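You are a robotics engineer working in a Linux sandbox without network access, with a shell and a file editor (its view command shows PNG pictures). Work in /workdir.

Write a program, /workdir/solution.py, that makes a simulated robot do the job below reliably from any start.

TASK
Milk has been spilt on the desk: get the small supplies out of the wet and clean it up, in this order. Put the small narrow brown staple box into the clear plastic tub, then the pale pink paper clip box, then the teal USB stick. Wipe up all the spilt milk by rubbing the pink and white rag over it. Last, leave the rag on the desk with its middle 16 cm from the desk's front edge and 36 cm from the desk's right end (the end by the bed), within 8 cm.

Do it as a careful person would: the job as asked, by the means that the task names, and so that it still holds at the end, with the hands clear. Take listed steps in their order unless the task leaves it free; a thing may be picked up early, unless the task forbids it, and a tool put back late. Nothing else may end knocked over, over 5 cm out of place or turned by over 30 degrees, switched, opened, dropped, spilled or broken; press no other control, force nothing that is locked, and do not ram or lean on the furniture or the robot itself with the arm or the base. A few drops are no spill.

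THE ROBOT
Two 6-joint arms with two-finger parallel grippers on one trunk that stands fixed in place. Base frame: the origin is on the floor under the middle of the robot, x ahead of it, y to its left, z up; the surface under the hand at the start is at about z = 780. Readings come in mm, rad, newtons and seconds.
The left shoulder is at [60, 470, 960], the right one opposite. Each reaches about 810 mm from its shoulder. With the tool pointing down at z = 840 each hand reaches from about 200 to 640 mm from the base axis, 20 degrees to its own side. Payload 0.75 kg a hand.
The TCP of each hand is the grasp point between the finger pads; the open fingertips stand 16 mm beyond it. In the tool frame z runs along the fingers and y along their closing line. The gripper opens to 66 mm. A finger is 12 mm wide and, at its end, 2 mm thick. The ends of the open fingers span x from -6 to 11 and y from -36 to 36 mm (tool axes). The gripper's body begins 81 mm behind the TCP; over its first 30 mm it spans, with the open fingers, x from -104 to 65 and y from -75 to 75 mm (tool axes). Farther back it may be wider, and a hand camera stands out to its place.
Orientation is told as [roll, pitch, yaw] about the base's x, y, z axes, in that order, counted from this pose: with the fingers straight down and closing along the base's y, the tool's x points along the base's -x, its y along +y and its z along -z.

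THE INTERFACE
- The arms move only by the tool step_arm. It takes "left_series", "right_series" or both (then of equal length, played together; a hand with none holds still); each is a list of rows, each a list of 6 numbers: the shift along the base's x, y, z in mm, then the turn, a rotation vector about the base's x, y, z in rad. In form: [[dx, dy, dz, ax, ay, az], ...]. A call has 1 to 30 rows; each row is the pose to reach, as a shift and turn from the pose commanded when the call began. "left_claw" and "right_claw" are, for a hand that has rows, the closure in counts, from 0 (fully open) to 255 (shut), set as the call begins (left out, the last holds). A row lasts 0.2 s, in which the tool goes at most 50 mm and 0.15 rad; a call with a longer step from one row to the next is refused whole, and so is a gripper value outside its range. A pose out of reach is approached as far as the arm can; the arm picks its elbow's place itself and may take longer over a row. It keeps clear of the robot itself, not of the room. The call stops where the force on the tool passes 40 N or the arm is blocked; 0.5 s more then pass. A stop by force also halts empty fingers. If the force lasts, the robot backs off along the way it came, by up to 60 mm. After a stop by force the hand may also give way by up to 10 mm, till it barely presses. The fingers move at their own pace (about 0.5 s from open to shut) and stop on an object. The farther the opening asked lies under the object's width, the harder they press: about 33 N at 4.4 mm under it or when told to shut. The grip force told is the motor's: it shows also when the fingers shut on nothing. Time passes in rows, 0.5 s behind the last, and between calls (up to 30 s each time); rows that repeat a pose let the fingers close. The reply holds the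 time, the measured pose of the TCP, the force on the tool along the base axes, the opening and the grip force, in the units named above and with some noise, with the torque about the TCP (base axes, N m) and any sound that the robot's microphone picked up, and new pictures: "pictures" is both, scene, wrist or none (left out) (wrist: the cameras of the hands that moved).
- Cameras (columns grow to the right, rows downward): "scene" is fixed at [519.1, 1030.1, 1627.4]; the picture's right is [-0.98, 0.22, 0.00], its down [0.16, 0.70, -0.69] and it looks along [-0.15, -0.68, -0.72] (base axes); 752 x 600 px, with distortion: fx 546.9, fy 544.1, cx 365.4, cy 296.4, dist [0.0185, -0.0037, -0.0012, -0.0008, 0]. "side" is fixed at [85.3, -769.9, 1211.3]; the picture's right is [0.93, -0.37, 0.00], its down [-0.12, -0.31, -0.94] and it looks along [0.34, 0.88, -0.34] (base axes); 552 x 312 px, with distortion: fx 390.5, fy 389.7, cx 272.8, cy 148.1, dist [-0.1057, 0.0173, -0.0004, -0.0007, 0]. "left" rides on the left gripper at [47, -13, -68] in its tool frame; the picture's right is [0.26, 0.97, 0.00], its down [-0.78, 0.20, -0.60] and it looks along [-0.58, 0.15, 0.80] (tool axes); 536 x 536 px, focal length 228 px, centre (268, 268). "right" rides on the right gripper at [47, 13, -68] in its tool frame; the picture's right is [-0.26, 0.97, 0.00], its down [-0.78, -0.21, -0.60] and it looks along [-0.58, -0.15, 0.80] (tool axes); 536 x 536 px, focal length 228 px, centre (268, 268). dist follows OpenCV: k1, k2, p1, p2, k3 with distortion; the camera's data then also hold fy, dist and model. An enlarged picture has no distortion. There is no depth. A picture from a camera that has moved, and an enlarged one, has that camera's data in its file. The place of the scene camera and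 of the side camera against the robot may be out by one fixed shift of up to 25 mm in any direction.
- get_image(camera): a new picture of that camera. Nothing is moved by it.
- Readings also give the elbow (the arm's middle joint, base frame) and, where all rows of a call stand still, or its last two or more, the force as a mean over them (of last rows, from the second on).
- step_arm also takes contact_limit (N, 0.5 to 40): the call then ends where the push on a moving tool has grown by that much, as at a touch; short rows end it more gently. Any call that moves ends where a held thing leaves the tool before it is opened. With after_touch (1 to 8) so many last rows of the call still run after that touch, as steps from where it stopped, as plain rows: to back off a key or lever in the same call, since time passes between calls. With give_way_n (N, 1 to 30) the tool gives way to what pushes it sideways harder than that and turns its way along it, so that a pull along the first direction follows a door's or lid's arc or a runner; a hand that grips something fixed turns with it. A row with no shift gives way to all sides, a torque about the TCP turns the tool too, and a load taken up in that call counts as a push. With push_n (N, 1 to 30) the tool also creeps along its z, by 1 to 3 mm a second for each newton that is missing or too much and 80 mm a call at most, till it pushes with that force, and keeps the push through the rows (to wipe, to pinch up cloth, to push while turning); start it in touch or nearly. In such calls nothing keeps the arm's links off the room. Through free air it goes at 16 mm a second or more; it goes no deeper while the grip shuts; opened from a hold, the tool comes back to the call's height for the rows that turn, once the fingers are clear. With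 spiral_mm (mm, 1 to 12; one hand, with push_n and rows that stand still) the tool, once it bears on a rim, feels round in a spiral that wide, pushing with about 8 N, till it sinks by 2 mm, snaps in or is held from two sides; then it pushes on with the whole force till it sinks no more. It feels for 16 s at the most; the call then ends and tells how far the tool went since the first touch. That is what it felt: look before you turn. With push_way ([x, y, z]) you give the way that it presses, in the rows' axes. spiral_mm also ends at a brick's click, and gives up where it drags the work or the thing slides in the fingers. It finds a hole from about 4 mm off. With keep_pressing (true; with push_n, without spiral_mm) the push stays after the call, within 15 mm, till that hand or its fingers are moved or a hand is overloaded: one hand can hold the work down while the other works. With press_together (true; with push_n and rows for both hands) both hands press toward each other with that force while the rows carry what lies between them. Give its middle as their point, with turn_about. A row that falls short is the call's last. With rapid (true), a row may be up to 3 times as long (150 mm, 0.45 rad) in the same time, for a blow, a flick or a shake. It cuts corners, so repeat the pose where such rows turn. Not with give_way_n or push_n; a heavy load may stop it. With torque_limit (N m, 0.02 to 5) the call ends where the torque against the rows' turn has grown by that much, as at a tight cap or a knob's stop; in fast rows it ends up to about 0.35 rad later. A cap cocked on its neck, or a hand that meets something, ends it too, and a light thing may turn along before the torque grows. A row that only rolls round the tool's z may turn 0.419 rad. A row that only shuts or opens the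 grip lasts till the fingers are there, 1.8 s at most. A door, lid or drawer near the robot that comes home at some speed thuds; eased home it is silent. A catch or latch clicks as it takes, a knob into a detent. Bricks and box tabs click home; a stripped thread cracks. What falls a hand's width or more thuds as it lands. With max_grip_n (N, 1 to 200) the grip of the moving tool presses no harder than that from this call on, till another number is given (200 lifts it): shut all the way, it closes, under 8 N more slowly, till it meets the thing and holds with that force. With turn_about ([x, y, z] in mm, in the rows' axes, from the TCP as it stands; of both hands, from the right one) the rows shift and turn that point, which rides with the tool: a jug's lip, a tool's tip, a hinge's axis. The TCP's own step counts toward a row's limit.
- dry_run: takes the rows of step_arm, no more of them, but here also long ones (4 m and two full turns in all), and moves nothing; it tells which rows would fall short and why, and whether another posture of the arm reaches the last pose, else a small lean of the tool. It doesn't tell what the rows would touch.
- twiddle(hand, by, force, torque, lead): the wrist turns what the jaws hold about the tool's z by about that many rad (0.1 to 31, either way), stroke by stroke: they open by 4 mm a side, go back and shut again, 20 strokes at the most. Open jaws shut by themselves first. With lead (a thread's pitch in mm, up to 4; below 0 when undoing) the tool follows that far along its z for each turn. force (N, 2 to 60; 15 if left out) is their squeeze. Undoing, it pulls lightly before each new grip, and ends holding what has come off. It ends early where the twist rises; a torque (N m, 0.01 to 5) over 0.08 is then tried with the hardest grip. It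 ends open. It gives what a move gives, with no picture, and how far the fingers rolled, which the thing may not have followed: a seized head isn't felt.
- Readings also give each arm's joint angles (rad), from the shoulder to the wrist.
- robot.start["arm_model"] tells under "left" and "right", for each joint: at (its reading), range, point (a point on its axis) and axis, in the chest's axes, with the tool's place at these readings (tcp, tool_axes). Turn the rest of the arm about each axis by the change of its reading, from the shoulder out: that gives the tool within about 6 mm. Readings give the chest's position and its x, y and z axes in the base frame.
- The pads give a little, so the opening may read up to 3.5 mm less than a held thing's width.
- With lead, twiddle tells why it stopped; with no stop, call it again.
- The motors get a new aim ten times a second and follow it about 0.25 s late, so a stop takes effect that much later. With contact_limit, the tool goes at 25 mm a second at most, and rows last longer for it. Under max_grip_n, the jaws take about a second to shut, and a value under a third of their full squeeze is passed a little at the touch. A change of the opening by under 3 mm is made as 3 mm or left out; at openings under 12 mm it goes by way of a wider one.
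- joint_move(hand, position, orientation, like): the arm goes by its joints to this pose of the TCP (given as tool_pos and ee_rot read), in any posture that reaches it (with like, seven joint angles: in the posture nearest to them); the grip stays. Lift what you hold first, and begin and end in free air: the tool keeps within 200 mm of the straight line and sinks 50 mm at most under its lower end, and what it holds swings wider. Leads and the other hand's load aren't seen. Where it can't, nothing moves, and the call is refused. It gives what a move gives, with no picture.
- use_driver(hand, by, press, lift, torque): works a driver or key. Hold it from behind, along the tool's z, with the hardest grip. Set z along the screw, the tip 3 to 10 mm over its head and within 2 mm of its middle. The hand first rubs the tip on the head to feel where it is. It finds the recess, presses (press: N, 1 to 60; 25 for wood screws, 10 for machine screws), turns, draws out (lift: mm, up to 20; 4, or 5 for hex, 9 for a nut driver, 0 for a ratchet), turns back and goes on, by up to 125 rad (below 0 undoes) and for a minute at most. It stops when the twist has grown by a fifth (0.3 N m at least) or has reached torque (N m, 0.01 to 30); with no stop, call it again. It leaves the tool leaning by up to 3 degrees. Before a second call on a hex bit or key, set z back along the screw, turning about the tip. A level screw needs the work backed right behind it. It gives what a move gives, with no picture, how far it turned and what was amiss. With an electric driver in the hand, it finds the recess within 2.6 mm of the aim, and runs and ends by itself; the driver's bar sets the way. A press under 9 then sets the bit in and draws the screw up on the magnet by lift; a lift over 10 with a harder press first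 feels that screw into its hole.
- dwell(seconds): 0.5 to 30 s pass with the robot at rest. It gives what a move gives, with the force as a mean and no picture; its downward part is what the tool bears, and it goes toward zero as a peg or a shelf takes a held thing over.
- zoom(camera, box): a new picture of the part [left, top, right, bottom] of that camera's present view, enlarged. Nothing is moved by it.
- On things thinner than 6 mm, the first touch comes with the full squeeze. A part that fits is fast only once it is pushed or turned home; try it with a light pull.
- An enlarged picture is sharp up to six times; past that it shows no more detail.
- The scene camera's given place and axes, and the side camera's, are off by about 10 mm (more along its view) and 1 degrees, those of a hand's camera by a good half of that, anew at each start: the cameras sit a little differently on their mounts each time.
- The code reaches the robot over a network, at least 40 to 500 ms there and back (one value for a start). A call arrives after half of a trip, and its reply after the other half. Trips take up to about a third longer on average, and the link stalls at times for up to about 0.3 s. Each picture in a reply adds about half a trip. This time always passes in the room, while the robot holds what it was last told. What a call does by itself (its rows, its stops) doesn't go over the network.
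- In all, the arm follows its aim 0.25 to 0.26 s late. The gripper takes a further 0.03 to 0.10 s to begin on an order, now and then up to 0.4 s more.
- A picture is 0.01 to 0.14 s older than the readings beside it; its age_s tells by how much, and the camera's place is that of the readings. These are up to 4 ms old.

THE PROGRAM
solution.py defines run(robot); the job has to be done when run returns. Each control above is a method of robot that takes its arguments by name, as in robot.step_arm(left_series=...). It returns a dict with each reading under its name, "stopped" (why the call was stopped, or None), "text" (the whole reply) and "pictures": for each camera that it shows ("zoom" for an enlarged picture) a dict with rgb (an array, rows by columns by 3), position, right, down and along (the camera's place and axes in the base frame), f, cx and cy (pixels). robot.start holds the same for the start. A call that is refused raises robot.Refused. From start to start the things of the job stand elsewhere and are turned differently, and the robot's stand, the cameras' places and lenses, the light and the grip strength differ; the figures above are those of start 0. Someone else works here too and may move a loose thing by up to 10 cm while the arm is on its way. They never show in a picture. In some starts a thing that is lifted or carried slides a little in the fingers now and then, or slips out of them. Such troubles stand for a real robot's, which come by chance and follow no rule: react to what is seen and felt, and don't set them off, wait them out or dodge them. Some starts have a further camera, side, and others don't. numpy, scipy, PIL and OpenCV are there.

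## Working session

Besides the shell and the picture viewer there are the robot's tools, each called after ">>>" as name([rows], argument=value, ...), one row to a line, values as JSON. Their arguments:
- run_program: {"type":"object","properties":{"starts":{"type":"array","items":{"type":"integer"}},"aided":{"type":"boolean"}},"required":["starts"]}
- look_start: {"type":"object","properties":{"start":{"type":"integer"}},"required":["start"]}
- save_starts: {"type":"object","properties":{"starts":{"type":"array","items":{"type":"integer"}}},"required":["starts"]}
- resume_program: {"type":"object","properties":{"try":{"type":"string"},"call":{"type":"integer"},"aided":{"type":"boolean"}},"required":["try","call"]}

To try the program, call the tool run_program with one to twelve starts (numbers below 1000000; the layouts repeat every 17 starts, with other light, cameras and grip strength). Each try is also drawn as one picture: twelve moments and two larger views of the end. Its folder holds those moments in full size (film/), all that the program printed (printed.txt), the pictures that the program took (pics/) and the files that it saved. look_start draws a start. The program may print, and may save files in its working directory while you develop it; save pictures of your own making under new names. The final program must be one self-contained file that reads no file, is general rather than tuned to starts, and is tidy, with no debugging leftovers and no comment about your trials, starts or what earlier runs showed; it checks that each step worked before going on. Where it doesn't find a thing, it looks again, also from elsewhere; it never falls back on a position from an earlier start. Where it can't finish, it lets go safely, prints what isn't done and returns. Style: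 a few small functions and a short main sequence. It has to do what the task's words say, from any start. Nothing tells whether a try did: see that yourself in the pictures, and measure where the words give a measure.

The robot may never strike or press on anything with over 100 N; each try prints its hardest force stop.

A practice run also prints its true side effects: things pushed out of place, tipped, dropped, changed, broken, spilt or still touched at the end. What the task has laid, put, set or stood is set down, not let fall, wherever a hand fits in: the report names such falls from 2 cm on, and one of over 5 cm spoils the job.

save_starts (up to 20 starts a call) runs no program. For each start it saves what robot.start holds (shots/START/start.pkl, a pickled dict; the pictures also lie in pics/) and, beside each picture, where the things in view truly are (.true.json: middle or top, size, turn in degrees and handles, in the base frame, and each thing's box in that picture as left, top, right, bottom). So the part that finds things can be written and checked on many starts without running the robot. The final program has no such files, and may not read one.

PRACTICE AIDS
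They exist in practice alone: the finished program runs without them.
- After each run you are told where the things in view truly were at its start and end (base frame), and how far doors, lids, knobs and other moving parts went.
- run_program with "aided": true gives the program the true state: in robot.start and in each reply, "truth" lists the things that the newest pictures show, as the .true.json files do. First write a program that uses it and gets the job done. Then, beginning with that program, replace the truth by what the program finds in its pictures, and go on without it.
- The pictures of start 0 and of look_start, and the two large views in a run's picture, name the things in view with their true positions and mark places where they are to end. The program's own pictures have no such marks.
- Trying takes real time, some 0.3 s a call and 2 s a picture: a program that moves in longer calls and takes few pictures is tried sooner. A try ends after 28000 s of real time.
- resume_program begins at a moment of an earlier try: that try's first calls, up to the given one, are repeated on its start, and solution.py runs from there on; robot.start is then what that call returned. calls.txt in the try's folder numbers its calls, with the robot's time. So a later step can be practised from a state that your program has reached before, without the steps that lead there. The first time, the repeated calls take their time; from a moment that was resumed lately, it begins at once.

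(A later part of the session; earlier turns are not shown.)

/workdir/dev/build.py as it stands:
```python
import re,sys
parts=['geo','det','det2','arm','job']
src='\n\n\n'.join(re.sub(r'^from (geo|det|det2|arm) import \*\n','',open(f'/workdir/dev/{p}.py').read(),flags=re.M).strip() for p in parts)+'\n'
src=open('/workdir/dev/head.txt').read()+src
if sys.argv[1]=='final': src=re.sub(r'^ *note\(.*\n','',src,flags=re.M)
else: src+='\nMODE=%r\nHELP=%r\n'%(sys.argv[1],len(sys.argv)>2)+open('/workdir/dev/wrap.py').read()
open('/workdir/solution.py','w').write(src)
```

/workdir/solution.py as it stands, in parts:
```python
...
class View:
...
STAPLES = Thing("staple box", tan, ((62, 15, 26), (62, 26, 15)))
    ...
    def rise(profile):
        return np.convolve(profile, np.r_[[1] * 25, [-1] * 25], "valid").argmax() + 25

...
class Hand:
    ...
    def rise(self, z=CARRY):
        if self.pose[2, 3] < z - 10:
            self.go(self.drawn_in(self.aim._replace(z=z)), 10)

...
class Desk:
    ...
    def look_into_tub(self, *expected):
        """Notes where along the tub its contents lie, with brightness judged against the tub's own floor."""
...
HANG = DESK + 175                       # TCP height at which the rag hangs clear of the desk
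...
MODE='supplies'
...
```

```bash
cd /workdir; sed -n 50,85p runs/027_start453227/calls.txt | cut -c1-200; head -5 runs/028_start453227/calls.txt | cut -c1-200; ls runs/028_start453227 runs/029_start453227
```

```text
50 86.5 s step_arm
51 86.6 s get_image
52 88.0 s step_arm
53 89.2 s step_arm
54 92.6 s step_arm
55 95.3 s step_arm
56 96.7 s step_arm
57 99.0 s step_arm
58 99.1 s get_image
59 102.2 s step_arm
60 102.3 s get_image
61 103.7 s step_arm
62 103.8 s get_image
63 105.0 s step_arm
64 105.1 s get_image
65 106.5 s step_arm
66 107.7 s step_arm
67 111.1 s step_arm
68 113.8 s step_arm
69 114.6 s step_arm
70 116.0 s step_arm
71 118.4 s step_arm
72 118.5 s get_image
73 120.4 s step_arm
74 120.4 s get_image
75 123.0 s step_arm
76 123.1 s get_image
77 125.9 s step_arm
78 125.9 s get_image
79 128.7 s step_arm
80 128.7 s get_image
81 132.0 s step_arm
82 132.0 s get_image
83 135.4 s step_arm
84 135.5 s get_image
85 138.1 s step_arm
1 1.0 s step_arm
2 1.1 s get_image
3 2.5 s step_arm
4 2.6 s get_image
5 4.4 s step_arm
runs/028_start453227:
calls.txt
film
film.png
log.pkl
notes.txt
pics
printed.txt
solution.py

runs/029_start453227:
calls.txt
film
film.png
pics
printed.txt
solution.py
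```

```bash
cd /workdir; cat >> dev/wrap.py <<'E'
if MODE=='clips':
    def _first(desk):
        for h in desk.hands: h.rise(HANG)
    STEPS=(('up',_first),)+STEPS[:1]+(('tub',lambda desk: desk.look_into_tub(STAPLES)),)+STEPS[2:4]
E
python3 dev/build.py clips; grep -n "MODE" solution.py
```

```text
975:MODE='clips'
990:            if MODE=='ragslip' and n=='step_arm' and 'right_series' in k:
1002:if MODE=='supplies': STEPS=STEPS[:4]
1004:if MODE in('rag','ragslip'): STEPS=STEPS[:1]+STEPS[4:]
1023:if MODE=='clips':
```

>>> resume_program(try="027_start453227", call=72, aided=true)

```text
start 453227: the program ran to its end; ended at 117 s after 0 calls; force stops 0; side effects: clip box was dropped, not set down; paper clip box was let fall 10 cm into its place; picture: runs/032_start453227/film.png
truly, at the start (base frame, mm): staple box middle [403.0, 170.0, 793.0], turned 58.0 degrees; clear tub middle [359.0, 324.0, 810.0], turned 49.0 degrees; paper clip box middle [243.0, 169.0, 791.0], turned 140.0 degrees; usb stick middle [275.0, 49.0, 784.0], turned -90.0 degrees; pink rag middle [569.0, -217.0, 788.0], its own corners [[487.0, -151.0, 781.0], [535.0, -273.0, 781.0], [646.0, -292.0, 785.0], [647.0, -140.0, 781.0]], 46% lying open; front desk strip top [355.0, 335.0, 780.0], turned -90.0 degrees; lower blue folder cover middle [674.0, 38.0, 796.0], turned to -0.0 degrees (shut 0.0, open 178.0); lower blue folder middle [673.0, 37.0, 794.0], turned -86.0 degrees; upper blue folder cover middle [689.0, 45.0, 801.0], turned to -0.0 degrees (shut 0.0, open 178.0); upper blue folder middle [688.0, 44.0, 799.0], turned -86.0 degrees
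truly, at the end (base frame, mm): staple box middle [385.0, 299.0, 797.0], turned -131.0 degrees; clear tub middle [359.0, 324.0, 810.0], turned 49.0 degrees; paper clip box middle [237.0, 180.0, 791.0], turned 143.0 degrees; usb stick middle [275.0, 49.0, 784.0], turned -90.0 degrees; pink rag middle [569.0, -217.0, 788.0], its own corners [[487.0, -151.0, 781.0], [535.0, -273.0, 781.0], [646.0, -292.0, 785.0], [647.0, -140.0, 781.0]], 46% lying open; front desk strip top [355.0, 335.0, 780.0], turned -90.0 degrees
truly, parts that move: lower blue folder cover turns from 0 (shut) to 178 (open) degrees: -0 at the start, -0 to -0 on the way, -0 at the end; upper blue folder cover turns from 0 (shut) to 178 (open) degrees: -0 at the start, -0 to -0 on the way, -0 at the end
= Hand(robot, "left"), Hand(robot, "right")
                                                              ~~~~^^^^^^^^^^^^^^^^
  File "solution.py", line 475, in __init__
    self.given_mount = self.mount = np.linalg.inv(self.pose) @ camera_pose(robot.start["pictures"][side])
                                                                           ~~~~~~~~~~~~~~~~~~~~~~~^^^^^^
KeyError: 'right'
```

```bash
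cd /workdir; cat >> dev/wrap.py <<'E'
if MODE=='clips':
    _run0=_run
    def _run(robot):
        st=dict(robot.start)
        r=robot.get_image(camera='left'); st.update({k:v for k,v in r.items() if k!='pictures'})
        st['pictures']={'left':r['pictures']['left'],'right':robot.get_image(camera='right')['pictures']['right']}
        print(sorted(st))
        robot.start=st; _run0(robot)
E
python3 dev/build.py clips
```

```text
(no output)
```

>>> resume_program(try="027_start453227", call=72, aided=true)

```text
start 453227: the program ran to its end; ended at 255 s after 82 calls; force stops 0; side effects: none; picture: runs/033_start453227/film.png
truly, at the start (base frame, mm): staple box middle [403.0, 170.0, 793.0], turned 58.0 degrees; clear tub middle [359.0, 324.0, 810.0], turned 49.0 degrees; paper clip box middle [243.0, 169.0, 791.0], turned 140.0 degrees; usb stick middle [275.0, 49.0, 784.0], turned -90.0 degrees; pink rag middle [569.0, -217.0, 788.0], its own corners [[487.0, -151.0, 781.0], [535.0, -273.0, 781.0], [646.0, -292.0, 785.0], [647.0, -140.0, 781.0]], 46% lying open; front desk strip top [355.0, 335.0, 780.0], turned -90.0 degrees; lower blue folder cover middle [674.0, 38.0, 796.0], turned to -0.0 degrees (shut 0.0, open 178.0); lower blue folder middle [673.0, 37.0, 794.0], turned -86.0 degrees; upper blue folder cover middle [689.0, 45.0, 801.0], turned to -0.0 degrees (shut 0.0, open 178.0); upper blue folder middle [688.0, 44.0, 799.0], turned -86.0 degrees
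truly, at the end (base frame, mm): staple box middle [372.0, 309.0, 797.0], turned -133.0 degrees; clear tub middle [344.0, 335.0, 810.0], turned 49.0 degrees; paper clip box middle [354.0, 331.0, 795.0], turned -44.0 degrees; usb stick middle [318.0, 369.0, 788.0], turned -29.0 degrees; pink rag middle [569.0, -217.0, 788.0], its own corners [[487.0, -151.0, 781.0], [535.0, -273.0, 781.0], [646.0, -292.0, 785.0], [647.0, -140.0, 781.0]], 46% lying open; front desk strip top [355.0, 335.0, 780.0], turned -90.0 degrees; near power lead middle [586.0, 354.0, 786.0]; crumpled plastic bag middle [596.0, 338.0, 784.0], its own corners [[509.0, 441.0, 787.0], [519.0, 252.0, 780.0], [680.0, 234.0, 781.0], [678.0, 434.0, 780.0]], 80% lying open; near lead plug middle [609.0, 333.0, 800.0], turned 35.0 degrees; near lead connector middle [654.0, 368.0, 789.0], turned -174.0 degrees; small bubble wrap scrap middle [665.0, 395.0, 798.0], its own corners [[611.0, 410.0, 790.0], [646.0, 342.0, 809.0], [718.0, 381.0, 787.0], [681.0, 448.0, 783.0]], 95% lying open; near video lead plug middle [687.0, 281.0, 788.0], turned 172.0 degrees; large bubble wrap middle [683.0, 539.0, 805.0], its own corners [[530.0, 653.0, 842.0], [504.0, 473.0, 820.0], [831.0, 404.0, 830.0], [864.0, 622.0, 838.0]], 86% lying open; far video lead plug middle [715.0, 433.0, 787.0], turned -22.0 degrees; far lead connector middle [699.0, 249.0, 789.0], turned 178.0 degrees; video lead middle [657.0, 154.0, 784.0]
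truly, parts that move: lower blue folder cover turns from 0 (shut) to 178 (open) degrees: -0 at the start, -0 to -0 on the way, -0 at the end; upper blue folder cover turns from 0 (shut) to 178 (open) degrees: -0 at the start, -0 to -0 on the way, -0 at the end; right ctrl key slides from 0 (shut) to 3 (open) mm: -0 at the start, -0 to -0 on the way, -0 at the end; left key slides from 0 (shut) to 3 (open) mm: -0 at the start, -0 to -0 on the way, -0 at the end; down key slides from 0 (shut) to 3 (open) mm: -0 at the start, -0 to -0 on the way, -0 at the end; right key slides from 0 (shut) to 3 (open) mm: -0 at the start, -0 to -0 on the way, -0 at the end; number pad zero key slides from 0 (shut) to 3 (open) mm: -0 at the start, -0 to -0 on the way, -0 at the end; number pad dot key slides from 0 (shut) to 3 (open) mm: -0 at the start, -0 to -0 on the way, -0 at the end
['arm_model', 'chest axes', 'chest position', 'left_ee_rot', 'left_elbow', 'left_finger_force', 'left_force', 'left_joint angles', 'left_moment', 'left_tool_pos', 'left_width', 'pictures', 'right_ee_rot', 'right_elbow', 'right_finger_force', 'right_force', 'right_joint angles', 'right_moment', 'right_tool_pos', 'right_width', 'stopped', 'taken', 'text', 'time_s', 'truth']
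```

```bash
cd /workdir; python3 dev/build.py final; cp solution.py dev/final_v3.py; md5sum solution.py; diff dev/final_v2.py solution.py; awk 'length>120' solution.py; python3 -m pyflakes solution.py 2>/dev/null; python3 - <<'E'
import random
random.seed(5)
print([17*random.randrange(1000,58000)+l for l in (2,7,13,16,0,5,9,11,3,14,6,10,1,4,8,12,15)])
E
```

```text
710a752305eb93a6026ff1788e150892  solution.py
437a438
> NEAREST = 245.0                         # least x at which the hand, turned any way, clears the robot's own stand
647c648
<         self.area = (self.corner[0] - 10, self.corner[0] + 450, self.corner[1], AREA[3])
---
>         self.area = (self.corner[0] - 35, self.corner[0] + 450, self.corner[1], AREA[3])
750c751,752
<         seen = desk.sees(thing, hand.look(desk.map), desk.around(aim, 90), 0.3)
---
>         was = desk.spots[thing].place
>         seen = desk.sees(thing, hand.look(desk.map), desk.around(was, 90), 0.3)
752c754
<         if not seen or apart(spot.place, aim) > 15:
---
>         if not seen or apart(spot.place, was) > 15:
754c756,757
<         aim = aim._replace(x=spot.place[0], y=spot.place[1], yaw=nearest_turn(spot.yaw, aim.yaw))
---
>         x, y = spot.place
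>         aim = aim._replace(x=np.clip(NEAREST, x, x + 7), y=y, yaw=nearest_turn(spot.yaw, aim.yaw))
763c766,767
<     hand.go(aim.backed(CARRY), 10, 25)
---
>     lifted = aim.backed(CARRY)
>     hand.go(lifted._replace(x=max(lifted.x, desk.corner[0] + 45)), 10, 25)     # not out over the desk's edge
[710976, 301587, 843434, 416448, 902921, 786238, 954542, 841324, 743430, 607526, 49306, 953251, 535756, 881505, 294465, 740039, 74781]
```

>>> run_program(starts=[710976,301587,843434,416448,902921,786238])

```text
start 710976: the program ran to its end; ended at 454 s after 231 calls; force stops 0; side effects: none; picture: runs/034_start710976/film.png
truly, at the start (base frame, mm): staple box middle [447.0, 120.0, 793.0], turned 60.0 degrees; clear tub middle [310.0, 304.0, 810.0], turned -172.0 degrees; paper clip box middle [246.0, 112.0, 791.0], turned -73.0 degrees; usb stick middle [275.0, -1.0, 784.0], turned -90.0 degrees; pink rag middle [569.0, -267.0, 788.0], its own corners [[487.0, -201.0, 781.0], [535.0, -323.0, 781.0], [646.0, -342.0, 785.0], [647.0, -190.0, 781.0]], 46% lying open; front desk strip top [355.0, 285.0, 780.0], turned -90.0 degrees; near power lead middle [586.0, 303.0, 786.0]; crumpled plastic bag middle [596.0, 288.0, 784.0], its own corners [[509.0, 391.0, 787.0], [519.0, 202.0, 780.0], [680.0, 184.0, 781.0], [678.0, 383.0, 780.0]], 80% lying open; near lead plug middle [609.0, 283.0, 800.0], turned 35.0 degrees; near lead connector middle [654.0, 318.0, 789.0], turned -174.0 degrees; small bubble wrap scrap middle [665.0, 345.0, 798.0], its own corners [[611.0, 360.0, 790.0], [646.0, 292.0, 809.0], [718.0, 331.0, 787.0], [681.0, 398.0, 783.0]], 95% lying open; video lead middle [657.0, 104.0, 784.0]; near video lead plug middle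 [687.0, 231.0, 788.0], turned 172.0 degrees; far lead connector middle [699.0, 199.0, 789.0], turned 178.0 degrees; top paper sheet middle [689.0, 64.0, 806.0], its own corners [[574.0, 151.0, 794.0], [594.0, -44.0, 796.0], [804.0, -22.0, 817.0], [783.0, 173.0, 815.0]], 100% lying open; bottom paper sheet middle [688.0, 63.0, 805.0], its own corners [[576.0, 153.0, 794.0], [589.0, -42.0, 795.0], [800.0, -28.0, 816.0], [786.0, 168.0, 815.0]], 100% lying open
truly, at the end (base frame, mm): staple box middle [306.0, 271.0, 797.0], turned -173.0 degrees; clear tub middle [305.0, 312.0, 810.0], turned -172.0 degrees; paper clip box middle [301.0, 304.0, 795.0], turned -88.0 degrees; usb stick middle [303.0, 354.0, 788.0], turned -121.0 degrees; pink rag middle [403.0, -45.0, 795.0], its own corners [[377.0, -31.0, 781.0], [388.0, -101.0, 781.0], [381.0, -70.0, 781.0], [417.0, 4.0, 782.0]], 16% lying open; front desk strip top [355.0, 285.0, 780.0], turned -90.0 degrees; lower blue folder cover middle [674.0, -13.0, 796.0], turned to -0.0 degrees (shut 0.0, open 178.0); lower blue folder middle [673.0, -13.0, 794.0], turned -86.0 degrees; near power lead middle [586.0, 303.0, 786.0]; upper blue folder cover middle [689.0, -6.0, 801.0], turned to -0.0 degrees (shut 0.0, open 178.0); upper blue folder middle [688.0, -6.0, 799.0], turned -86.0 degrees; bottom paper sheet middle [688.0, 63.0, 805.0], its own corners [[576.0, 153.0, 794.0], [589.0, -42.0, 795.0], [800.0, -28.0, 816.0], [786.0, 168.0, 815.0]], 100% lying open; top paper sheet middle [689.0, 64.0, 806.0], its own corners [[574.0, 151.0, 794.0], [594.0, -44.0, 796.0], [804.0, -22.0, 817.0], [783.0, 173.0, 815.0]], 100% lying open; middle paper sheet middle [690.0, 65.0, 806.0], its own corners [[572.0, 148.0, 794.0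], [598.0, -46.0, 797.0], [808.0, -17.0, 817.0], [781.0, 177.0, 815.0]], 100% lying open; crumpled plastic bag middle [596.0, 288.0, 784.0], its own corners [[509.0, 391.0, 787.0], [519.0, 202.0, 780.0], [680.0, 184.0, 781.0], [678.0, 383.0, 780.0]], 80% lying open; video lead middle [657.0, 104.0, 784.0]
truly, parts that move: socket one switch turns from -11 (shut) to 11 (open) degrees: -11 at the start, -11 to -11 on the way, -11 at the end; lower blue folder cover turns from 0 (shut) to 178 (open) degrees: -0 at the start, -0 to -0 on the way, -0 at the end; upper blue folder cover turns from 0 (shut) to 178 (open) degrees: -0 at the start, -0 to -0 on the way, -0 at the end; right ctrl key slides from 0 (shut) to 3 (open) mm: -0 at the start, -0 to -0 on the way, -0 at the end; yellow folder cover turns from 0 (shut) to 178 (open) degrees: -0 at the start, -0 to -0 on the way, -0 at the end; left key slides from 0 (shut) to 3 (open) mm: -0 at the start, -0 to -0 on the way, -0 at the end; down key slides from 0 (shut) to 3 (open) mm: -0 at the start, -0 to -0 on the way, -0 at the end; number pad dot key slides from 0 (shut) to 3 (open) mm: -0 at the start, -0 to -0 on the way, -0 at the end

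start 301587: the program ran to its end; ended at 381 s after 308 calls; force stops 0; side effects: none; picture: runs/034_start301587/film.png
truly, at the start (base frame, mm): staple box middle [403.0, 170.0, 793.0], turned 58.0 degrees; clear tub middle [359.0, 324.0, 810.0], turned 49.0 degrees; paper clip box middle [243.0, 169.0, 791.0], turned 140.0 degrees; usb stick middle [275.0, 49.0, 784.0], turned -90.0 degrees; pink rag middle [569.0, -217.0, 788.0], its own corners [[487.0, -151.0, 781.0], [535.0, -273.0, 781.0], [646.0, -292.0, 785.0], [647.0, -140.0, 781.0]], 46% lying open; front desk strip top [355.0, 335.0, 780.0], turned -90.0 degrees
truly, at the end (base frame, mm): staple box middle [384.0, 298.0, 797.0], turned -131.0 degrees; clear tub middle [359.0, 324.0, 810.0], turned 49.0 degrees; paper clip box middle [221.0, 181.0, 789.0], turned 141.0 degrees; usb stick middle [275.0, 49.0, 784.0], turned -90.0 degrees; pink rag middle [569.0, -217.0, 788.0], its own corners [[487.0, -151.0, 781.0], [535.0, -273.0, 781.0], [646.0, -292.0, 785.0], [647.0, -140.0, 781.0]], 46% lying open; front desk strip top [355.0, 335.0, 780.0], turned -90.0 degrees; near power lead middle [586.0, 353.0, 786.0]; crumpled plastic bag middle [596.0, 338.0, 784.0], its own corners [[509.0, 441.0, 787.0], [519.0, 252.0, 780.0], [680.0, 234.0, 781.0], [678.0, 433.0, 780.0]], 80% lying open; near lead plug middle [609.0, 333.0, 800.0], turned 35.0 degrees; video lead middle [657.0, 154.0, 784.0]; top paper sheet middle [689.0, 114.0, 806.0], its own corners [[574.0, 201.0, 794.0], [594.0, 6.0, 796.0], [804.0, 28.0, 817.0], [783.0, 223.0, 815.0]], 100% lying open; bottom paper sheet middle [688.0, 113.0, 805.0], its own corners [[576.0, 203.0, 794.0], [589.0, 8.0, 795.0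], [800.0, 22.0, 816.0], [786.0, 218.0, 815.0]], 100% lying open; middle paper sheet middle [690.0, 115.0, 806.0], its own corners [[572.0, 198.0, 794.0], [598.0, 4.0, 797.0], [808.0, 33.0, 817.0], [781.0, 227.0, 815.0]], 100% lying open
truly, parts that move: lower blue folder cover turns from 0 (shut) to 178 (open) degrees: -0 at the start, -0 to -0 on the way, -0 at the end; upper blue folder cover turns from 0 (shut) to 178 (open) degrees: -0 at the start, -0 to -0 on the way, -0 at the end; left key slides from 0 (shut) to 3 (open) mm: -0 at the start, -0 to -0 on the way, -0 at the end; right ctrl key slides from 0 (shut) to 3 (open) mm: -0 at the start, -0 to -0 on the way, -0 at the end; down key slides from 0 (shut) to 3 (open) mm: -0 at the start, -0 to -0 on the way, -0 at the end; right key slides from 0 (shut) to 3 (open) mm: -0 at the start, -0 to -0 on the way, -0 at the end; number pad zero key slides from 0 (shut) to 3 (open) mm: -0 at the start, -0 to -0 on the way, -0 at the end; number pad dot key slides from 0 (shut) to 3 (open) mm: -0 at the start, -0 to -0 on the way, -0 at the end
Could not put the paper clip box into the tub: it doesn't stay in the hand. Not done: put the paper clip box into the tub; put the USB stick into the tub; wipe up the milk; leave the rag in its place

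start 843434: the program ran to its end; ended at 507 s after 257 calls; force stops 0; side effects: none; picture: runs/034_start843434/film.png
truly, at the start (base frame, mm): staple box middle [442.0, -91.0, 793.0], turned 117.0 degrees; clear tub middle [376.0, 297.0, 810.0], turned -63.0 degrees; paper clip box middle [244.0, 47.0, 791.0], turned -141.0 degrees; usb stick middle [275.0, -51.0, 784.0], turned -90.0 degrees; pink rag middle [569.0, -317.0, 788.0], its own corners [[487.0, -251.0, 781.0], [535.0, -373.0, 781.0], [646.0, -392.0, 785.0], [647.0, -240.0, 781.0]], 46% lying open; front desk strip top [355.0, 235.0, 780.0], turned -90.0 degrees; near power lead middle [586.0, 253.0, 786.0]; crumpled plastic bag middle [596.0, 238.0, 784.0], its own corners [[509.0, 341.0, 787.0], [519.0, 152.0, 780.0], [680.0, 134.0, 781.0], [678.0, 333.0, 780.0]], 80% lying open; near lead plug middle [609.0, 233.0, 800.0], turned 35.0 degrees; video lead middle [657.0, 54.0, 784.0]; top paper sheet middle [689.0, 14.0, 806.0], its own corners [[574.0, 101.0, 794.0], [594.0, -94.0, 796.0], [804.0, -72.0, 817.0], [783.0, 123.0, 815.0]], 100% lying open; bottom paper sheet middle [688.0, 13.0, 805.0], its own corners [[576.0, 103.0, 794.0], [589.0, -92.0, 795.0], [800.0, -78.0, 816.0], [786.0, 118.0, 815.0]], 100% lying open; middle paper sheet middle [690.0, 15.0, 806.0], its own corners [[572.0, 98.0, 794.0], [598.0, -96.0, 797.0], [808.0, -67.0, 817.0], [781.0, 127.0, 815.0]], 100% lying open; near video lead plug middle [687.0, 181.0, 788.0], turned 172.0 degrees; near lead connector middle [654.0, 268.0, 789.0], turned -174.0 degrees; lower blue folder cover middle [674.0, -63.0, 796.0], turned to -0.0 degrees (shut 0.0, open 178.0)
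truly, at the end (base frame, mm): staple box middle [321.0, 272.0, 797.0], turned 121.0 degrees; clear tub middle [370.0, 296.0, 810.0], turned -63.0 degrees; paper clip box middle [358.0, 292.0, 795.0], turned -153.0 degrees; usb stick middle [399.0, 307.0, 788.0], turned -160.0 degrees; pink rag middle [383.0, -69.0, 792.0], its own corners [[376.0, -77.0, 781.0], [363.0, -113.0, 786.0], [449.0, -81.0, 781.0], [360.0, -20.0, 781.0]], 23% lying open; front desk strip top [355.0, 235.0, 780.0], turned -90.0 degrees; lower blue folder cover middle [674.0, -63.0, 796.0], turned to -0.0 degrees (shut 0.0, open 178.0); lower blue folder middle [673.0, -63.0, 794.0], turned -86.0 degrees; upper blue folder cover middle [689.0, -56.0, 801.0], turned to -0.0 degrees (shut 0.0, open 178.0); upper blue folder middle [688.0, -56.0, 799.0], turned -86.0 degrees; bottom paper sheet middle [688.0, 13.0, 805.0], its own corners [[576.0, 103.0, 794.0], [589.0, -92.0, 795.0], [800.0, -78.0, 816.0], [786.0, 118.0, 815.0]], 100% lying open; top paper sheet middle [689.0, 14.0, 806.0], its own corners [[574.0, 101.0, 794.0], [594.0, -94.0, 796.0], [804.0, -72.0, 817.0], [783.0, 123.0, 815.0]], 100% lying open; middle paper sheet middle [690.0, 15.0, 806.0], its own corners [[572.0, 98.0, 794.0], [598.0, -96.0, 797.0], [808.0, -67.0, 817.0], [781.0, 127.0, 815.0]], 100% lying open; video lead middle [657.0, 54.0, 784.0]; near power lead middle [586.0, 253.0, 786.0]; yellow folder cover middle [721.0, -53.0, 807.0], turned to -0.0 degrees (shut 0.0, open 178.0)
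truly, parts that move: lower blue folder cover turns from 0 (shut) to 178 (open) degrees: -0 at the start, -0 to -0 on the way, -0 at the end; socket one switch turns from -11 (shut) to 11 (open) degrees: -11 at the start, -11 to -11 on the way, -11 at the end; upper blue folder cover turns from 0 (shut) to 178 (open) degrees: -0 at the start, -0 to -0 on the way, -0 at the end; yellow folder cover turns from 0 (shut) to 178 (open) degrees: -0 at the start, -0 to -0 on the way, -0 at the end; number pad zero key slides from 0 (shut) to 3 (open) mm: -0 at the start, -0 to -0 on the way, -0 at the end; number pad dot key slides from 0 (shut) to 3 (open) mm: -0 at the start, -0 to -0 on the way, -0 at the end; right key slides from 0 (shut) to 3 (open) mm: -0 at the start, -0 to -0 on the way, -0 at the end; down key slides from 0 (shut) to 3 (open) mm: -0 at the start, -0 to -0 on the way, -0 at the end

start 416448: the program ran to its end; ended at 402 s after 204 calls; force stops 0; side effects: clip box was dropped, not set down; paper clip box was let fall 10 cm into its place; picture: runs/034_start416448/film.png
truly, at the start (base frame, mm): staple box middle [456.0, -22.0, 793.0], turned 74.0 degrees; clear tub middle [306.0, 330.0, 810.0], turned -102.0 degrees; paper clip box middle [255.0, 164.0, 791.0], turned -10.0 degrees; usb stick middle [275.0, -1.0, 784.0], turned -90.0 degrees; pink rag middle [569.0, -267.0, 788.0], its own corners [[487.0, -201.0, 781.0], [535.0, -323.0, 781.0], [646.0, -342.0, 785.0], [647.0, -190.0, 781.0]], 46% lying open; front desk strip top [355.0, 285.0, 780.0], turned -90.0 degrees; near power lead middle [586.0, 304.0, 786.0]; crumpled plastic bag middle [596.0, 288.0, 784.0], its own corners [[509.0, 391.0,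 787.0], [519.0, 202.0, 780.0], [680.0, 184.0, 781.0], [678.0, 384.0, 780.0]], 80% lying open; near lead plug middle [609.0, 283.0, 800.0], turned 35.0 degrees; video lead middle [657.0, 104.0, 784.0]; bottom paper sheet middle [688.0, 63.0, 805.0], its own corners [[576.0, 154.0, 794.0], [589.0, -42.0, 795.0], [800.0, -28.0, 816.0], [786.0, 168.0, 815.0]], 100% lying open; top paper sheet middle [689.0, 65.0, 806.0], its own corners [[574.0, 151.0, 794.0], [594.0, -44.0, 796.0], [804.0, -22.0, 817.0], [783.0, 173.0, 815.0]], 100% lying open; middle paper sheet middle [690.0, 65.0, 806.0], its own corners [[572.0, 148.0, 794.0], [598.0, -46.0, 797.0], [808.0, -17.0, 817.0], [781.0, 177.0, 815.0]], 100% lying open; lower blue folder cover middle [674.0, -12.0, 796.0], turned to -0.0 degrees (shut 0.0, open 178.0); lower blue folder middle [673.0, -13.0, 794.0], turned -86.0 degrees; upper blue folder cover middle [689.0, -5.0, 801.0], turned to -0.0 degrees (shut 0.0, open 178.0)
truly, at the end (base frame, mm): staple box middle [327.0, 324.0, 797.0], turned 76.0 degrees; clear tub middle [294.0, 333.0, 810.0], turned -103.0 degrees; paper clip box middle [289.0, 317.0, 795.0], turned -17.0 degrees; usb stick middle [249.0, 333.0, 788.0], turned -113.0 degrees; pink rag middle [376.0, -23.0, 793.0], its own corners [[386.0, -17.0, 781.0], [368.0, -68.0, 781.0], [446.0, -25.0, 781.0], [373.0, 38.0, 784.0]], 25% lying open; front desk strip top [355.0, 285.0, 780.0], turned -90.0 degrees; lower blue folder cover middle [674.0, -12.0, 796.0], turned to -0.0 degrees (shut 0.0, open 178.0); lower blue folder middle [673.0, -13.0, 794.0], turned -86.0 degrees; upper blue folder cover middle [689.0, -5.0, 801.0], turned to -0.0 degrees (shut 0.0, open 178.0); upper blue folder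 middle [688.0, -6.0, 799.0], turned -86.0 degrees; near power lead middle [586.0, 304.0, 786.0]; bottom paper sheet middle [688.0, 63.0, 805.0], its own corners [[576.0, 154.0, 794.0], [589.0, -42.0, 795.0], [800.0, -28.0, 816.0], [786.0, 168.0, 815.0]], 100% lying open; top paper sheet middle [689.0, 65.0, 806.0], its own corners [[574.0, 151.0, 794.0], [594.0, -44.0, 796.0], [804.0, -22.0, 817.0], [783.0, 173.0, 815.0]], 100% lying open; middle paper sheet middle [690.0, 65.0, 806.0], its own corners [[572.0, 148.0, 794.0], [598.0, -46.0, 797.0], [808.0, -17.0, 817.0], [781.0, 177.0, 815.0]], 100% lying open; video lead middle [657.0, 104.0, 784.0]; crumpled plastic bag middle [596.0, 288.0, 784.0], its own corners [[509.0, 391.0, 787.0], [519.0, 202.0, 780.0], [680.0, 184.0, 781.0], [678.0, 384.0, 780.0]], 80% lying open
truly, parts that move: lower blue folder cover turns from 0 (shut) to 178 (open) degrees: -0 at the start, -0 to -0 on the way, -0 at the end; upper blue folder cover turns from 0 (shut) to 178 (open) degrees: -0 at the start, -0 to -0 on the way, -0 at the end; socket one switch turns from -11 (shut) to 11 (open) degrees: -11 at the start, -11 to -11 on the way, -11 at the end; yellow folder cover turns from 0 (shut) to 178 (open) degrees: -0 at the start, -0 to -0 on the way, -0 at the end; right ctrl key slides from 0 (shut) to 3 (open) mm: -0 at the start, -0 to -0 on the way, -0 at the end; number pad dot key slides from 0 (shut) to 3 (open) mm: -0 at the start, -0 to -0 on the way, -0 at the end; number pad zero key slides from 0 (shut) to 3 (open) mm: -0 at the start, -0 to -0 on the way, -0 at the end; number pad enter key slides from 0 (shut) to 3 (open) mm: -0 at the start, -0 to -0 on the way, -0 at the end

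start 902921: the program ran to its end; ended at 377 s after 194 calls; force stops 0; side effects: none; picture: runs/034_start902921/film.png
truly, at the start (base frame, mm): staple box middle [412.0, -21.0, 793.0], turned 179.0 degrees; clear tub middle [365.0, 274.0, 810.0], turned -57.0 degrees; paper clip box middle [284.0, 57.0, 791.0], turned 12.0 degrees; usb stick middle [275.0, -51.0, 784.0], turned -90.0 degrees; pink rag middle [569.0, -317.0, 788.0], its own corners [[487.0, -251.0, 781.0], [535.0, -373.0, 781.0], [646.0, -392.0, 785.0], [647.0, -240.0, 781.0]], 46% lying open; front desk strip top [355.0, 235.0, 780.0], turned -90.0 degrees; near power lead middle [586.0, 254.0, 786.0]; crumpled plastic bag middle [596.0, 238.0, 784.0], its own corners [[509.0, 341.0, 787.0], [519.0, 152.0, 780.0], [680.0, 134.0, 781.0], [678.0, 334.0, 780.0]], 80% lying open; near lead plug middle [609.0, 233.0, 800.0], turned 35.0 degrees; video lead middle [657.0, 54.0, 784.0]; near lead connector middle [654.0, 268.0, 789.0], turned -174.0 degrees; near video lead plug middle [687.0, 181.0, 788.0], turned 172.0 degrees; top paper sheet middle [689.0, 15.0, 806.0], its own corners [[574.0, 101.0, 794.0], [594.0, -94.0, 796.0], [804.0, -72.0, 817.0], [783.0, 123.0, 815.0]], 100% lying open; bottom paper sheet middle [688.0, 13.0, 805.0], its own corners [[576.0, 104.0, 794.0], [589.0, -92.0, 795.0], [800.0, -78.0, 816.0], [786.0, 118.0, 815.0]], 100% lying open; middle paper sheet middle [690.0, 15.0, 806.0], its own corners [[572.0, 98.0, 794.0], [598.0, -96.0, 797.0], [808.0, -67.0, 817.0], [781.0, 127.0, 815.0]], 100% lying open; small bubble wrap scrap middle [665.0, 295.0, 798.0], its own corners [[611.0, 310.0, 790.0], [646.0, 242.0, 809.0], [718.0, 281.0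, 787.0], [681.0, 348.0, 783.0]], 95% lying open
truly, at the end (base frame, mm): staple box middle [333.0, 259.0, 797.0], turned 125.0 degrees; clear tub middle [371.0, 277.0, 810.0], turned -55.0 degrees; paper clip box middle [363.0, 280.0, 795.0], turned 35.0 degrees; usb stick middle [405.0, 299.0, 788.0], turned 168.0 degrees; pink rag middle [404.0, -81.0, 795.0], its own corners [[393.0, -67.0, 781.0], [420.0, -140.0, 781.0], [402.0, -73.0, 781.0], [393.0, -31.0, 781.0]], 17% lying open; front desk strip top [355.0, 235.0, 780.0], turned -90.0 degrees; lower blue folder cover middle [674.0, -62.0, 796.0], turned to -0.0 degrees (shut 0.0, open 178.0); lower blue folder middle [673.0, -63.0, 794.0], turned -86.0 degrees; upper blue folder cover middle [689.0, -55.0, 801.0], turned to -0.0 degrees (shut 0.0, open 178.0); upper blue folder middle [688.0, -56.0, 799.0], turned -86.0 degrees; bottom paper sheet middle [688.0, 13.0, 805.0], its own corners [[576.0, 104.0, 794.0], [589.0, -92.0, 795.0], [800.0, -78.0, 816.0], [786.0, 118.0, 815.0]], 100% lying open; top paper sheet middle [689.0, 15.0, 806.0], its own corners [[574.0, 101.0, 794.0], [594.0, -94.0, 796.0], [804.0, -72.0, 817.0], [783.0, 123.0, 815.0]], 100% lying open; middle paper sheet middle [690.0, 15.0, 806.0], its own corners [[572.0, 98.0, 794.0], [598.0, -96.0, 797.0], [808.0, -67.0, 817.0], [781.0, 127.0, 815.0]], 100% lying open; video lead middle [657.0, 54.0, 784.0]; yellow folder cover middle [721.0, -53.0, 807.0], turned to -0.0 degrees (shut 0.0, open 178.0); yellow folder middle [720.0, -53.0, 805.0], turned -84.0 degrees
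truly, parts that move: socket one switch turns from -11 (shut) to 11 (open) degrees: -11 at the start, -11 to -11 on the way, -11 at the end; lower blue folder cover turns from 0 (shut) to 178 (open) degrees: -0 at the start, -0 to -0 on the way, -0 at the end; upper blue folder cover turns from 0 (shut) to 178 (open) degrees: -0 at the start, -0 to -0 on the way, -0 at the end; yellow folder cover turns from 0 (shut) to 178 (open) degrees: -0 at the start, -0 to -0 on the way, -0 at the end; number pad zero key slides from 0 (shut) to 3 (open) mm: -0 at the start, -0 to -0 on the way, -0 at the end; number pad dot key slides from 0 (shut) to 3 (open) mm: -0 at the start, -0 to -0 on the way, -0 at the end; right key slides from 0 (shut) to 3 (open) mm: -0 at the start, -0 to -0 on the way, -0 at the end; down key slides from 0 (shut) to 3 (open) mm: -0 at the start, -0 to -0 on the way, -0 at the end

start 786238: the program ran to its end; ended at 352 s after 261 calls; force stops 0; side effects: none; picture: runs/034_start786238/film.png
truly, at the start (base frame, mm): staple box middle [452.0, -22.0, 793.0], turned 47.0 degrees; clear tub middle [382.0, 189.0, 810.0], turned -101.0 degrees; paper clip box middle [334.0, -35.0, 791.0], turned 159.0 degrees; usb stick middle [275.0, -1.0, 784.0], turned -90.0 degrees; pink rag middle [569.0, -267.0, 788.0], its own corners [[487.0, -201.0, 781.0], [535.0, -323.0, 781.0], [646.0, -342.0, 785.0], [647.0, -190.0, 781.0]], 46% lying open; front desk strip top [355.0, 285.0, 780.0], turned -90.0 degrees; near power lead middle [586.0, 304.0, 786.0]; crumpled plastic bag middle [596.0, 288.0, 784.0], its own corners [[509.0, 391.0, 787.0], [519.0, 202.0, 780.0], [680.0, 184.0, 781.0], [678.0, 384.0, 780.0]], 80%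 lying open; near lead plug middle [609.0, 283.0, 800.0], turned 35.0 degrees; video lead middle [657.0, 104.0, 784.0]; bottom paper sheet middle [688.0, 63.0, 805.0], its own corners [[576.0, 154.0, 794.0], [589.0, -42.0, 795.0], [800.0, -28.0, 816.0], [786.0, 168.0, 815.0]], 100% lying open; top paper sheet middle [689.0, 65.0, 806.0], its own corners [[574.0, 151.0, 794.0], [594.0, -44.0, 796.0], [804.0, -22.0, 817.0], [783.0, 173.0, 815.0]], 100% lying open; middle paper sheet middle [690.0, 65.0, 806.0], its own corners [[572.0, 148.0, 794.0], [598.0, -46.0, 797.0], [808.0, -17.0, 817.0], [781.0, 177.0, 815.0]], 100% lying open; lower blue folder cover middle [674.0, -12.0, 796.0], turned to -0.0 degrees (shut 0.0, open 178.0); lower blue folder middle [673.0, -13.0, 794.0], turned -86.0 degrees; near video lead plug middle [687.0, 231.0, 788.0], turned 172.0 degrees
truly, at the end (base frame, mm): staple box middle [416.0, 183.0, 797.0], turned 80.0 degrees; clear tub middle [382.0, 189.0, 810.0], turned -101.0 degrees; paper clip box middle [334.0, -35.0, 791.0], turned 159.0 degrees; usb stick middle [275.0, -1.0, 784.0], turned -90.0 degrees; pink rag middle [569.0, -267.0, 788.0], its own corners [[487.0, -201.0, 781.0], [535.0, -323.0, 781.0], [646.0, -342.0, 785.0], [647.0, -190.0, 781.0]], 46% lying open; front desk strip top [355.0, 285.0, 780.0], turned -90.0 degrees; near power lead middle [586.0, 304.0, 786.0]; lower blue folder cover middle [674.0, -12.0, 796.0], turned to -0.0 degrees (shut 0.0, open 178.0); lower blue folder middle [673.0, -13.0, 794.0], turned -86.0 degrees; upper blue folder cover middle [689.0, -5.0, 801.0], turned to -0.0 degrees (shut 0.0, open 178.0); upper blue folder middle [688.0, -6.0, 799.0], turned -86.0 degrees; crumpled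 plastic bag middle [596.0, 288.0, 784.0], its own corners [[509.0, 391.0, 787.0], [519.0, 202.0, 780.0], [680.0, 184.0, 781.0], [678.0, 384.0, 780.0]], 80% lying open; bottom paper sheet middle [688.0, 63.0, 805.0], its own corners [[576.0, 154.0, 794.0], [589.0, -42.0, 795.0], [800.0, -28.0, 816.0], [786.0, 168.0, 815.0]], 100% lying open; top paper sheet middle [689.0, 65.0, 806.0], its own corners [[574.0, 151.0, 794.0], [594.0, -44.0, 796.0], [804.0, -22.0, 817.0], [783.0, 173.0, 815.0]], 100% lying open; near lead plug middle [609.0, 283.0, 800.0], turned 35.0 degrees; middle paper sheet middle [690.0, 65.0, 806.0], its own corners [[572.0, 148.0, 794.0], [598.0, -46.0, 797.0], [808.0, -17.0, 817.0], [781.0, 177.0, 815.0]], 100% lying open
truly, parts that move: lower blue folder cover turns from 0 (shut) to 178 (open) degrees: -0 at the start, -0 to -0 on the way, -0 at the end; socket one switch turns from -11 (shut) to 11 (open) degrees: -11 at the start, -11 to -11 on the way, -11 at the end; upper blue folder cover turns from 0 (shut) to 178 (open) degrees: -0 at the start, -0 to -0 on the way, -0 at the end; yellow folder cover turns from 0 (shut) to 178 (open) degrees: -0 at the start, -0 to -0 on the way, -0 at the end; number pad dot key slides from 0 (shut) to 3 (open) mm: -0 at the start, -0 to -0 on the way, -0 at the end; number pad zero key slides from 0 (shut) to 3 (open) mm: -0 at the start, -0 to -0 on the way, -0 at the end; number pad enter key slides from 0 (shut) to 3 (open) mm: -0 at the start, -0 to -0 on the way, -0 at the end; right key slides from 0 (shut) to 3 (open) mm: -0 at the start, -0 to -0 on the way, -0 at the end
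Could not put the paper clip box into the tub: it doesn't stay in the hand. Not done: put the paper clip box into the tub; put the USB stick into the tub; wipe up the milk; leave the rag in its place
```

```bash
cd /workdir; md5sum solution.py; ls runs/034_start786238 runs/034_start786238/pics | head -120 | tr '\n' ' '; echo; sed -n 30,130p runs/034_start786238/calls.txt | awk '{printf "%s:%s:%s ", $1,$2,substr($4,1,4)}'; echo; cat dev/replay.py; cat dev/sheet.py
```

```text
710a752305eb93a6026ff1788e150892  solution.py
runs/034_start786238: calls.txt film film.png pics printed.txt solution.py  runs/034_start786238/pics: 000_left.json 000_left.png 000_right.json 000_right.png 000_scene.json 000_scene.png 000_side.json 000_side.png 002_left.json 002_left.png 004_left.json 004_left.png 006_left.json 006_left.png 009_left.json 009_left.png 011_right.json 011_right.png 013_right.json 013_right.png 015_right.json 015_right.png 018_right.json 018_right.png 022_right.json 022_right.png 024_right.json 024_right.png 026_right.json 026_right.png 051_left.json 051_left.png 053_left.json 053_left.png 056_left.json 056_left.png 059_left.json 059_left.png 061_left.json 061_left.png 071_left.json 071_left.png 086_left.json 086_left.png 090_left.json 090_left.png 095_left.json 095_left.png 100_left.json 100_left.png 107_right.json 107_right.png 112_left.json 112_left.png 115_left.json 115_left.png 118_left.json 118_left.png 125_right.json 125_right.png 130_left.json 130_left.png 135_left.json 135_left.png 140_left.json 140_left.png 147_right.json 147_right.png 151_left.json 151_left.png 155_left.json 155_left.png 157_left.json 157_left.png 164_right.json 164_right.png 168_left.json 168_left.png 171_left.json 171_left.png 174_left.json 174_left.png 180_right.json 180_right.png 184_left.json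 184_left.png 186_left.json 186_left.png 189_left.json 189_left.png 196_right.json 196_right.png 200_left.json 200_left.png 203_left.json 203_left.png 206_left.json 206_left.png 212_right.json 212_right.png 217_left.json 217_left.png 220_left.json 220_left.png 222_left.json 222_left.png 228_right.json 228_right.png 233_left.json 233_left.png 236_left.json 
30:49.0:step 31:49.9:step 32:52.8:step 33:55.8:step 34:58.8:step 35:59.5:step 36:60.7:step 37:61.8:step 38:62.6:step 39:63.9:step 40:66.9:step 41:70.0:step 42:70.1:get_ 43:74.1:step 44:74.1:get_ 45:78.7:step 46:78.8:get_ 47:80.9:step 48:81.7:step 49:81.7:get_ 50:83.5:step 51:83.5:get_ 52:85.8:step 53:86.9:step 54:89.5:step 55:90.9:step 56:91.9:step 57:93.3:step 58:94.0:step 59:94.1:get_ 60:95.8:step 61:96.5:step 62:99.5:step 63:102.4:step 64:105.4:step 65:106.1:step 66:107.1:step 67:108.3:step 68:109.0:step 69:110.4:step 70:111.8:step 71:111.9:get_ 72:115.7:step 73:116.4:step 74:116.5:get_ 75:117.7:step 76:118.5:step 77:119.2:step 78:120.0:step 79:120.0:get_ 80:121.3:step 81:122.0:step 82:122.8:step 83:122.8:get_ 84:124.3:step 85:125.1:step 86:126.0:step 87:129.4:step 88:131.5:step 89:131.6:get_ 90:134.6:step 91:138.0:step 92:138.7:step 93:138.8:get_ 94:140.2:step 95:141.0:step 96:141.0:get_ 97:142.4:step 98:143.1:step 99:143.2:get_ 100:144.6:step 101:145.4:step 102:146.3:step 103:149.7:step 104:151.8:step 105:151.9:get_ 106:154.9:step 107:158.3:step 108:159.0:step 109:159.1:get_ 110:160.5:step 111:161.3:step 112:162.0:step 113:162.9:step 114:162.9:get_ 115:164.2:step 116:165.0:step 117:165.7:step 118:165.8:get_ 119:167.2:step 120:168.0:step 121:168.9:step 122:172.3:step 123:174.4:step 124:174.5:get_ 125:177.5:step 126:180.9:step 127:181.6:step 128:181.7:get_ 129:183.3:step 130:184.1:step 
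"""Replays a logged try up to its survey, and gives registered views of any later picture."""
import pickle,sys,importlib.util,os
sys.path.insert(0,'/workdir/dev')
import numpy as np,cv2
from sheet import sheet
import job
from job import *
job.note=lambda *a:None
def rebuild(d):
    L=pickle.load(open(d+'/log.pkl','rb'))
    class R: start=L[0][2]
    desk=Desk(R); pics=[(i,k['camera']) for i,(n,k,o) in enumerate(L) if n=='get_image']
    it=iter(pics[:8])
    for h in desk.hands:
        h.go=lambda *a,**k:None
        h.picture=lambda:(lambda i,c:L[i][2]['pictures'][c])(*next(it))
    desk.survey()
    V={}
    for i,c in pics[8:]:
        h=getattr(desk,c); h.reply=next(o for n,k,o in L[i::-1] if n in('step_arm','start'))
        h.picture=lambda:L[i][2]['pictures'][c]
        V[i]=h.look(desk.map); V[i].truth={t['name']:t for t in L[i][2].get('truth',[])}; V[i].hand=c; V[i].width=h.width; V[i].tcp=h.pose
    return desk,V
def shown(v):
    im=v.rgb.copy(); im[v.free==0]*=(0.5,0.5,1.0); im[v.free==0]+=(0,0,60)
    return np.clip(im,0,255).astype(np.uint8)[...,::-1].copy()
def grey(x): return (np.clip(x,0,1)*255).astype(np.uint8)
View.shows=lambda s,p:sample(s.free,s.project(p))>0
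import sys,cv2,numpy as np,os
def sheet(ims,out,cols=3,size=None,labels=None):
    if size is None: size=(ims[0].shape[1],ims[0].shape[0])
    L=[]
    for k,im in enumerate(ims):
        if im.ndim==2: im=cv2.cvtColor(im,cv2.COLOR_GRAY2BGR)
        s=min(size[0]/im.shape[1],size[1]/im.shape[0])
        im=cv2.resize(im,None,fx=s,fy=s,interpolation=cv2.INTER_AREA if s<1 else cv2.INTER_CUBIC) if s!=1 else im
        c=np.zeros((size[1],size[0],3),np.uint8); im=im[:size[1],:size[0]]; c[:im.shape[0],:im.shape[1]]=im
        if labels: cv2.putText(c,str(labels[k]),(4,16),0,0.5,(0,255,255),1)
        L.append(c)
    while len(L)%cols: L.append(L[0]*0)
    cv2.imwrite(out,np.vstack([np.hstack(L[i:i+cols]) for i in range(0,len(L),cols)]))
if __name__=='__main__':
    out,cols,w,h=sys.argv[1],int(sys.argv[2]),int(sys.argv[3]),int(sys.argv[4])
    fs=sys.argv[5:]
    sheet([cv2.imread(f) for f in fs],out,cols,(w,h),[os.path.basename(f) for f in fs])
```

View /workdir/runs/034_start786238/film.png

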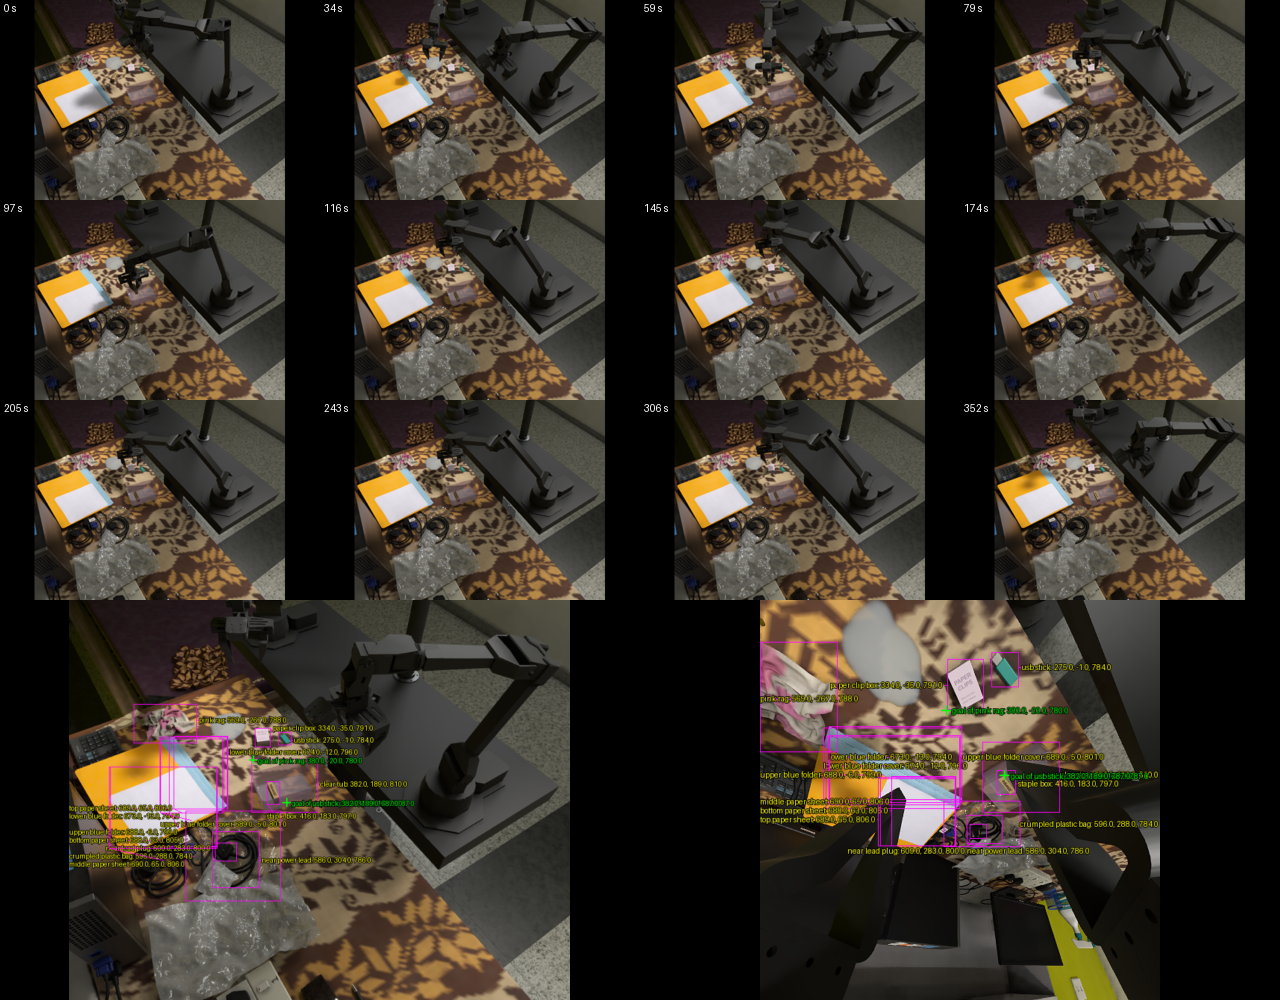

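```bash
cd /workdir; python3 dev/build.py supplies; sed -n 72,90p runs/034_start786238/calls.txt | tr '\n' ';'
```

```text
72 115.7 s step_arm;73 116.4 s step_arm;74 116.5 s get_image;75 117.7 s step_arm;76 118.5 s step_arm;77 119.2 s step_arm;78 120.0 s step_arm;79 120.0 s get_image;80 121.3 s step_arm;81 122.0 s step_arm;82 122.8 s step_arm;83 122.8 s get_image;84 124.3 s step_arm;85 125.1 s step_arm;86 126.0 s step_arm;87 129.4 s step_arm;88 131.5 s step_arm;89 131.6 s get_image;90 134.6 s step_arm;
```

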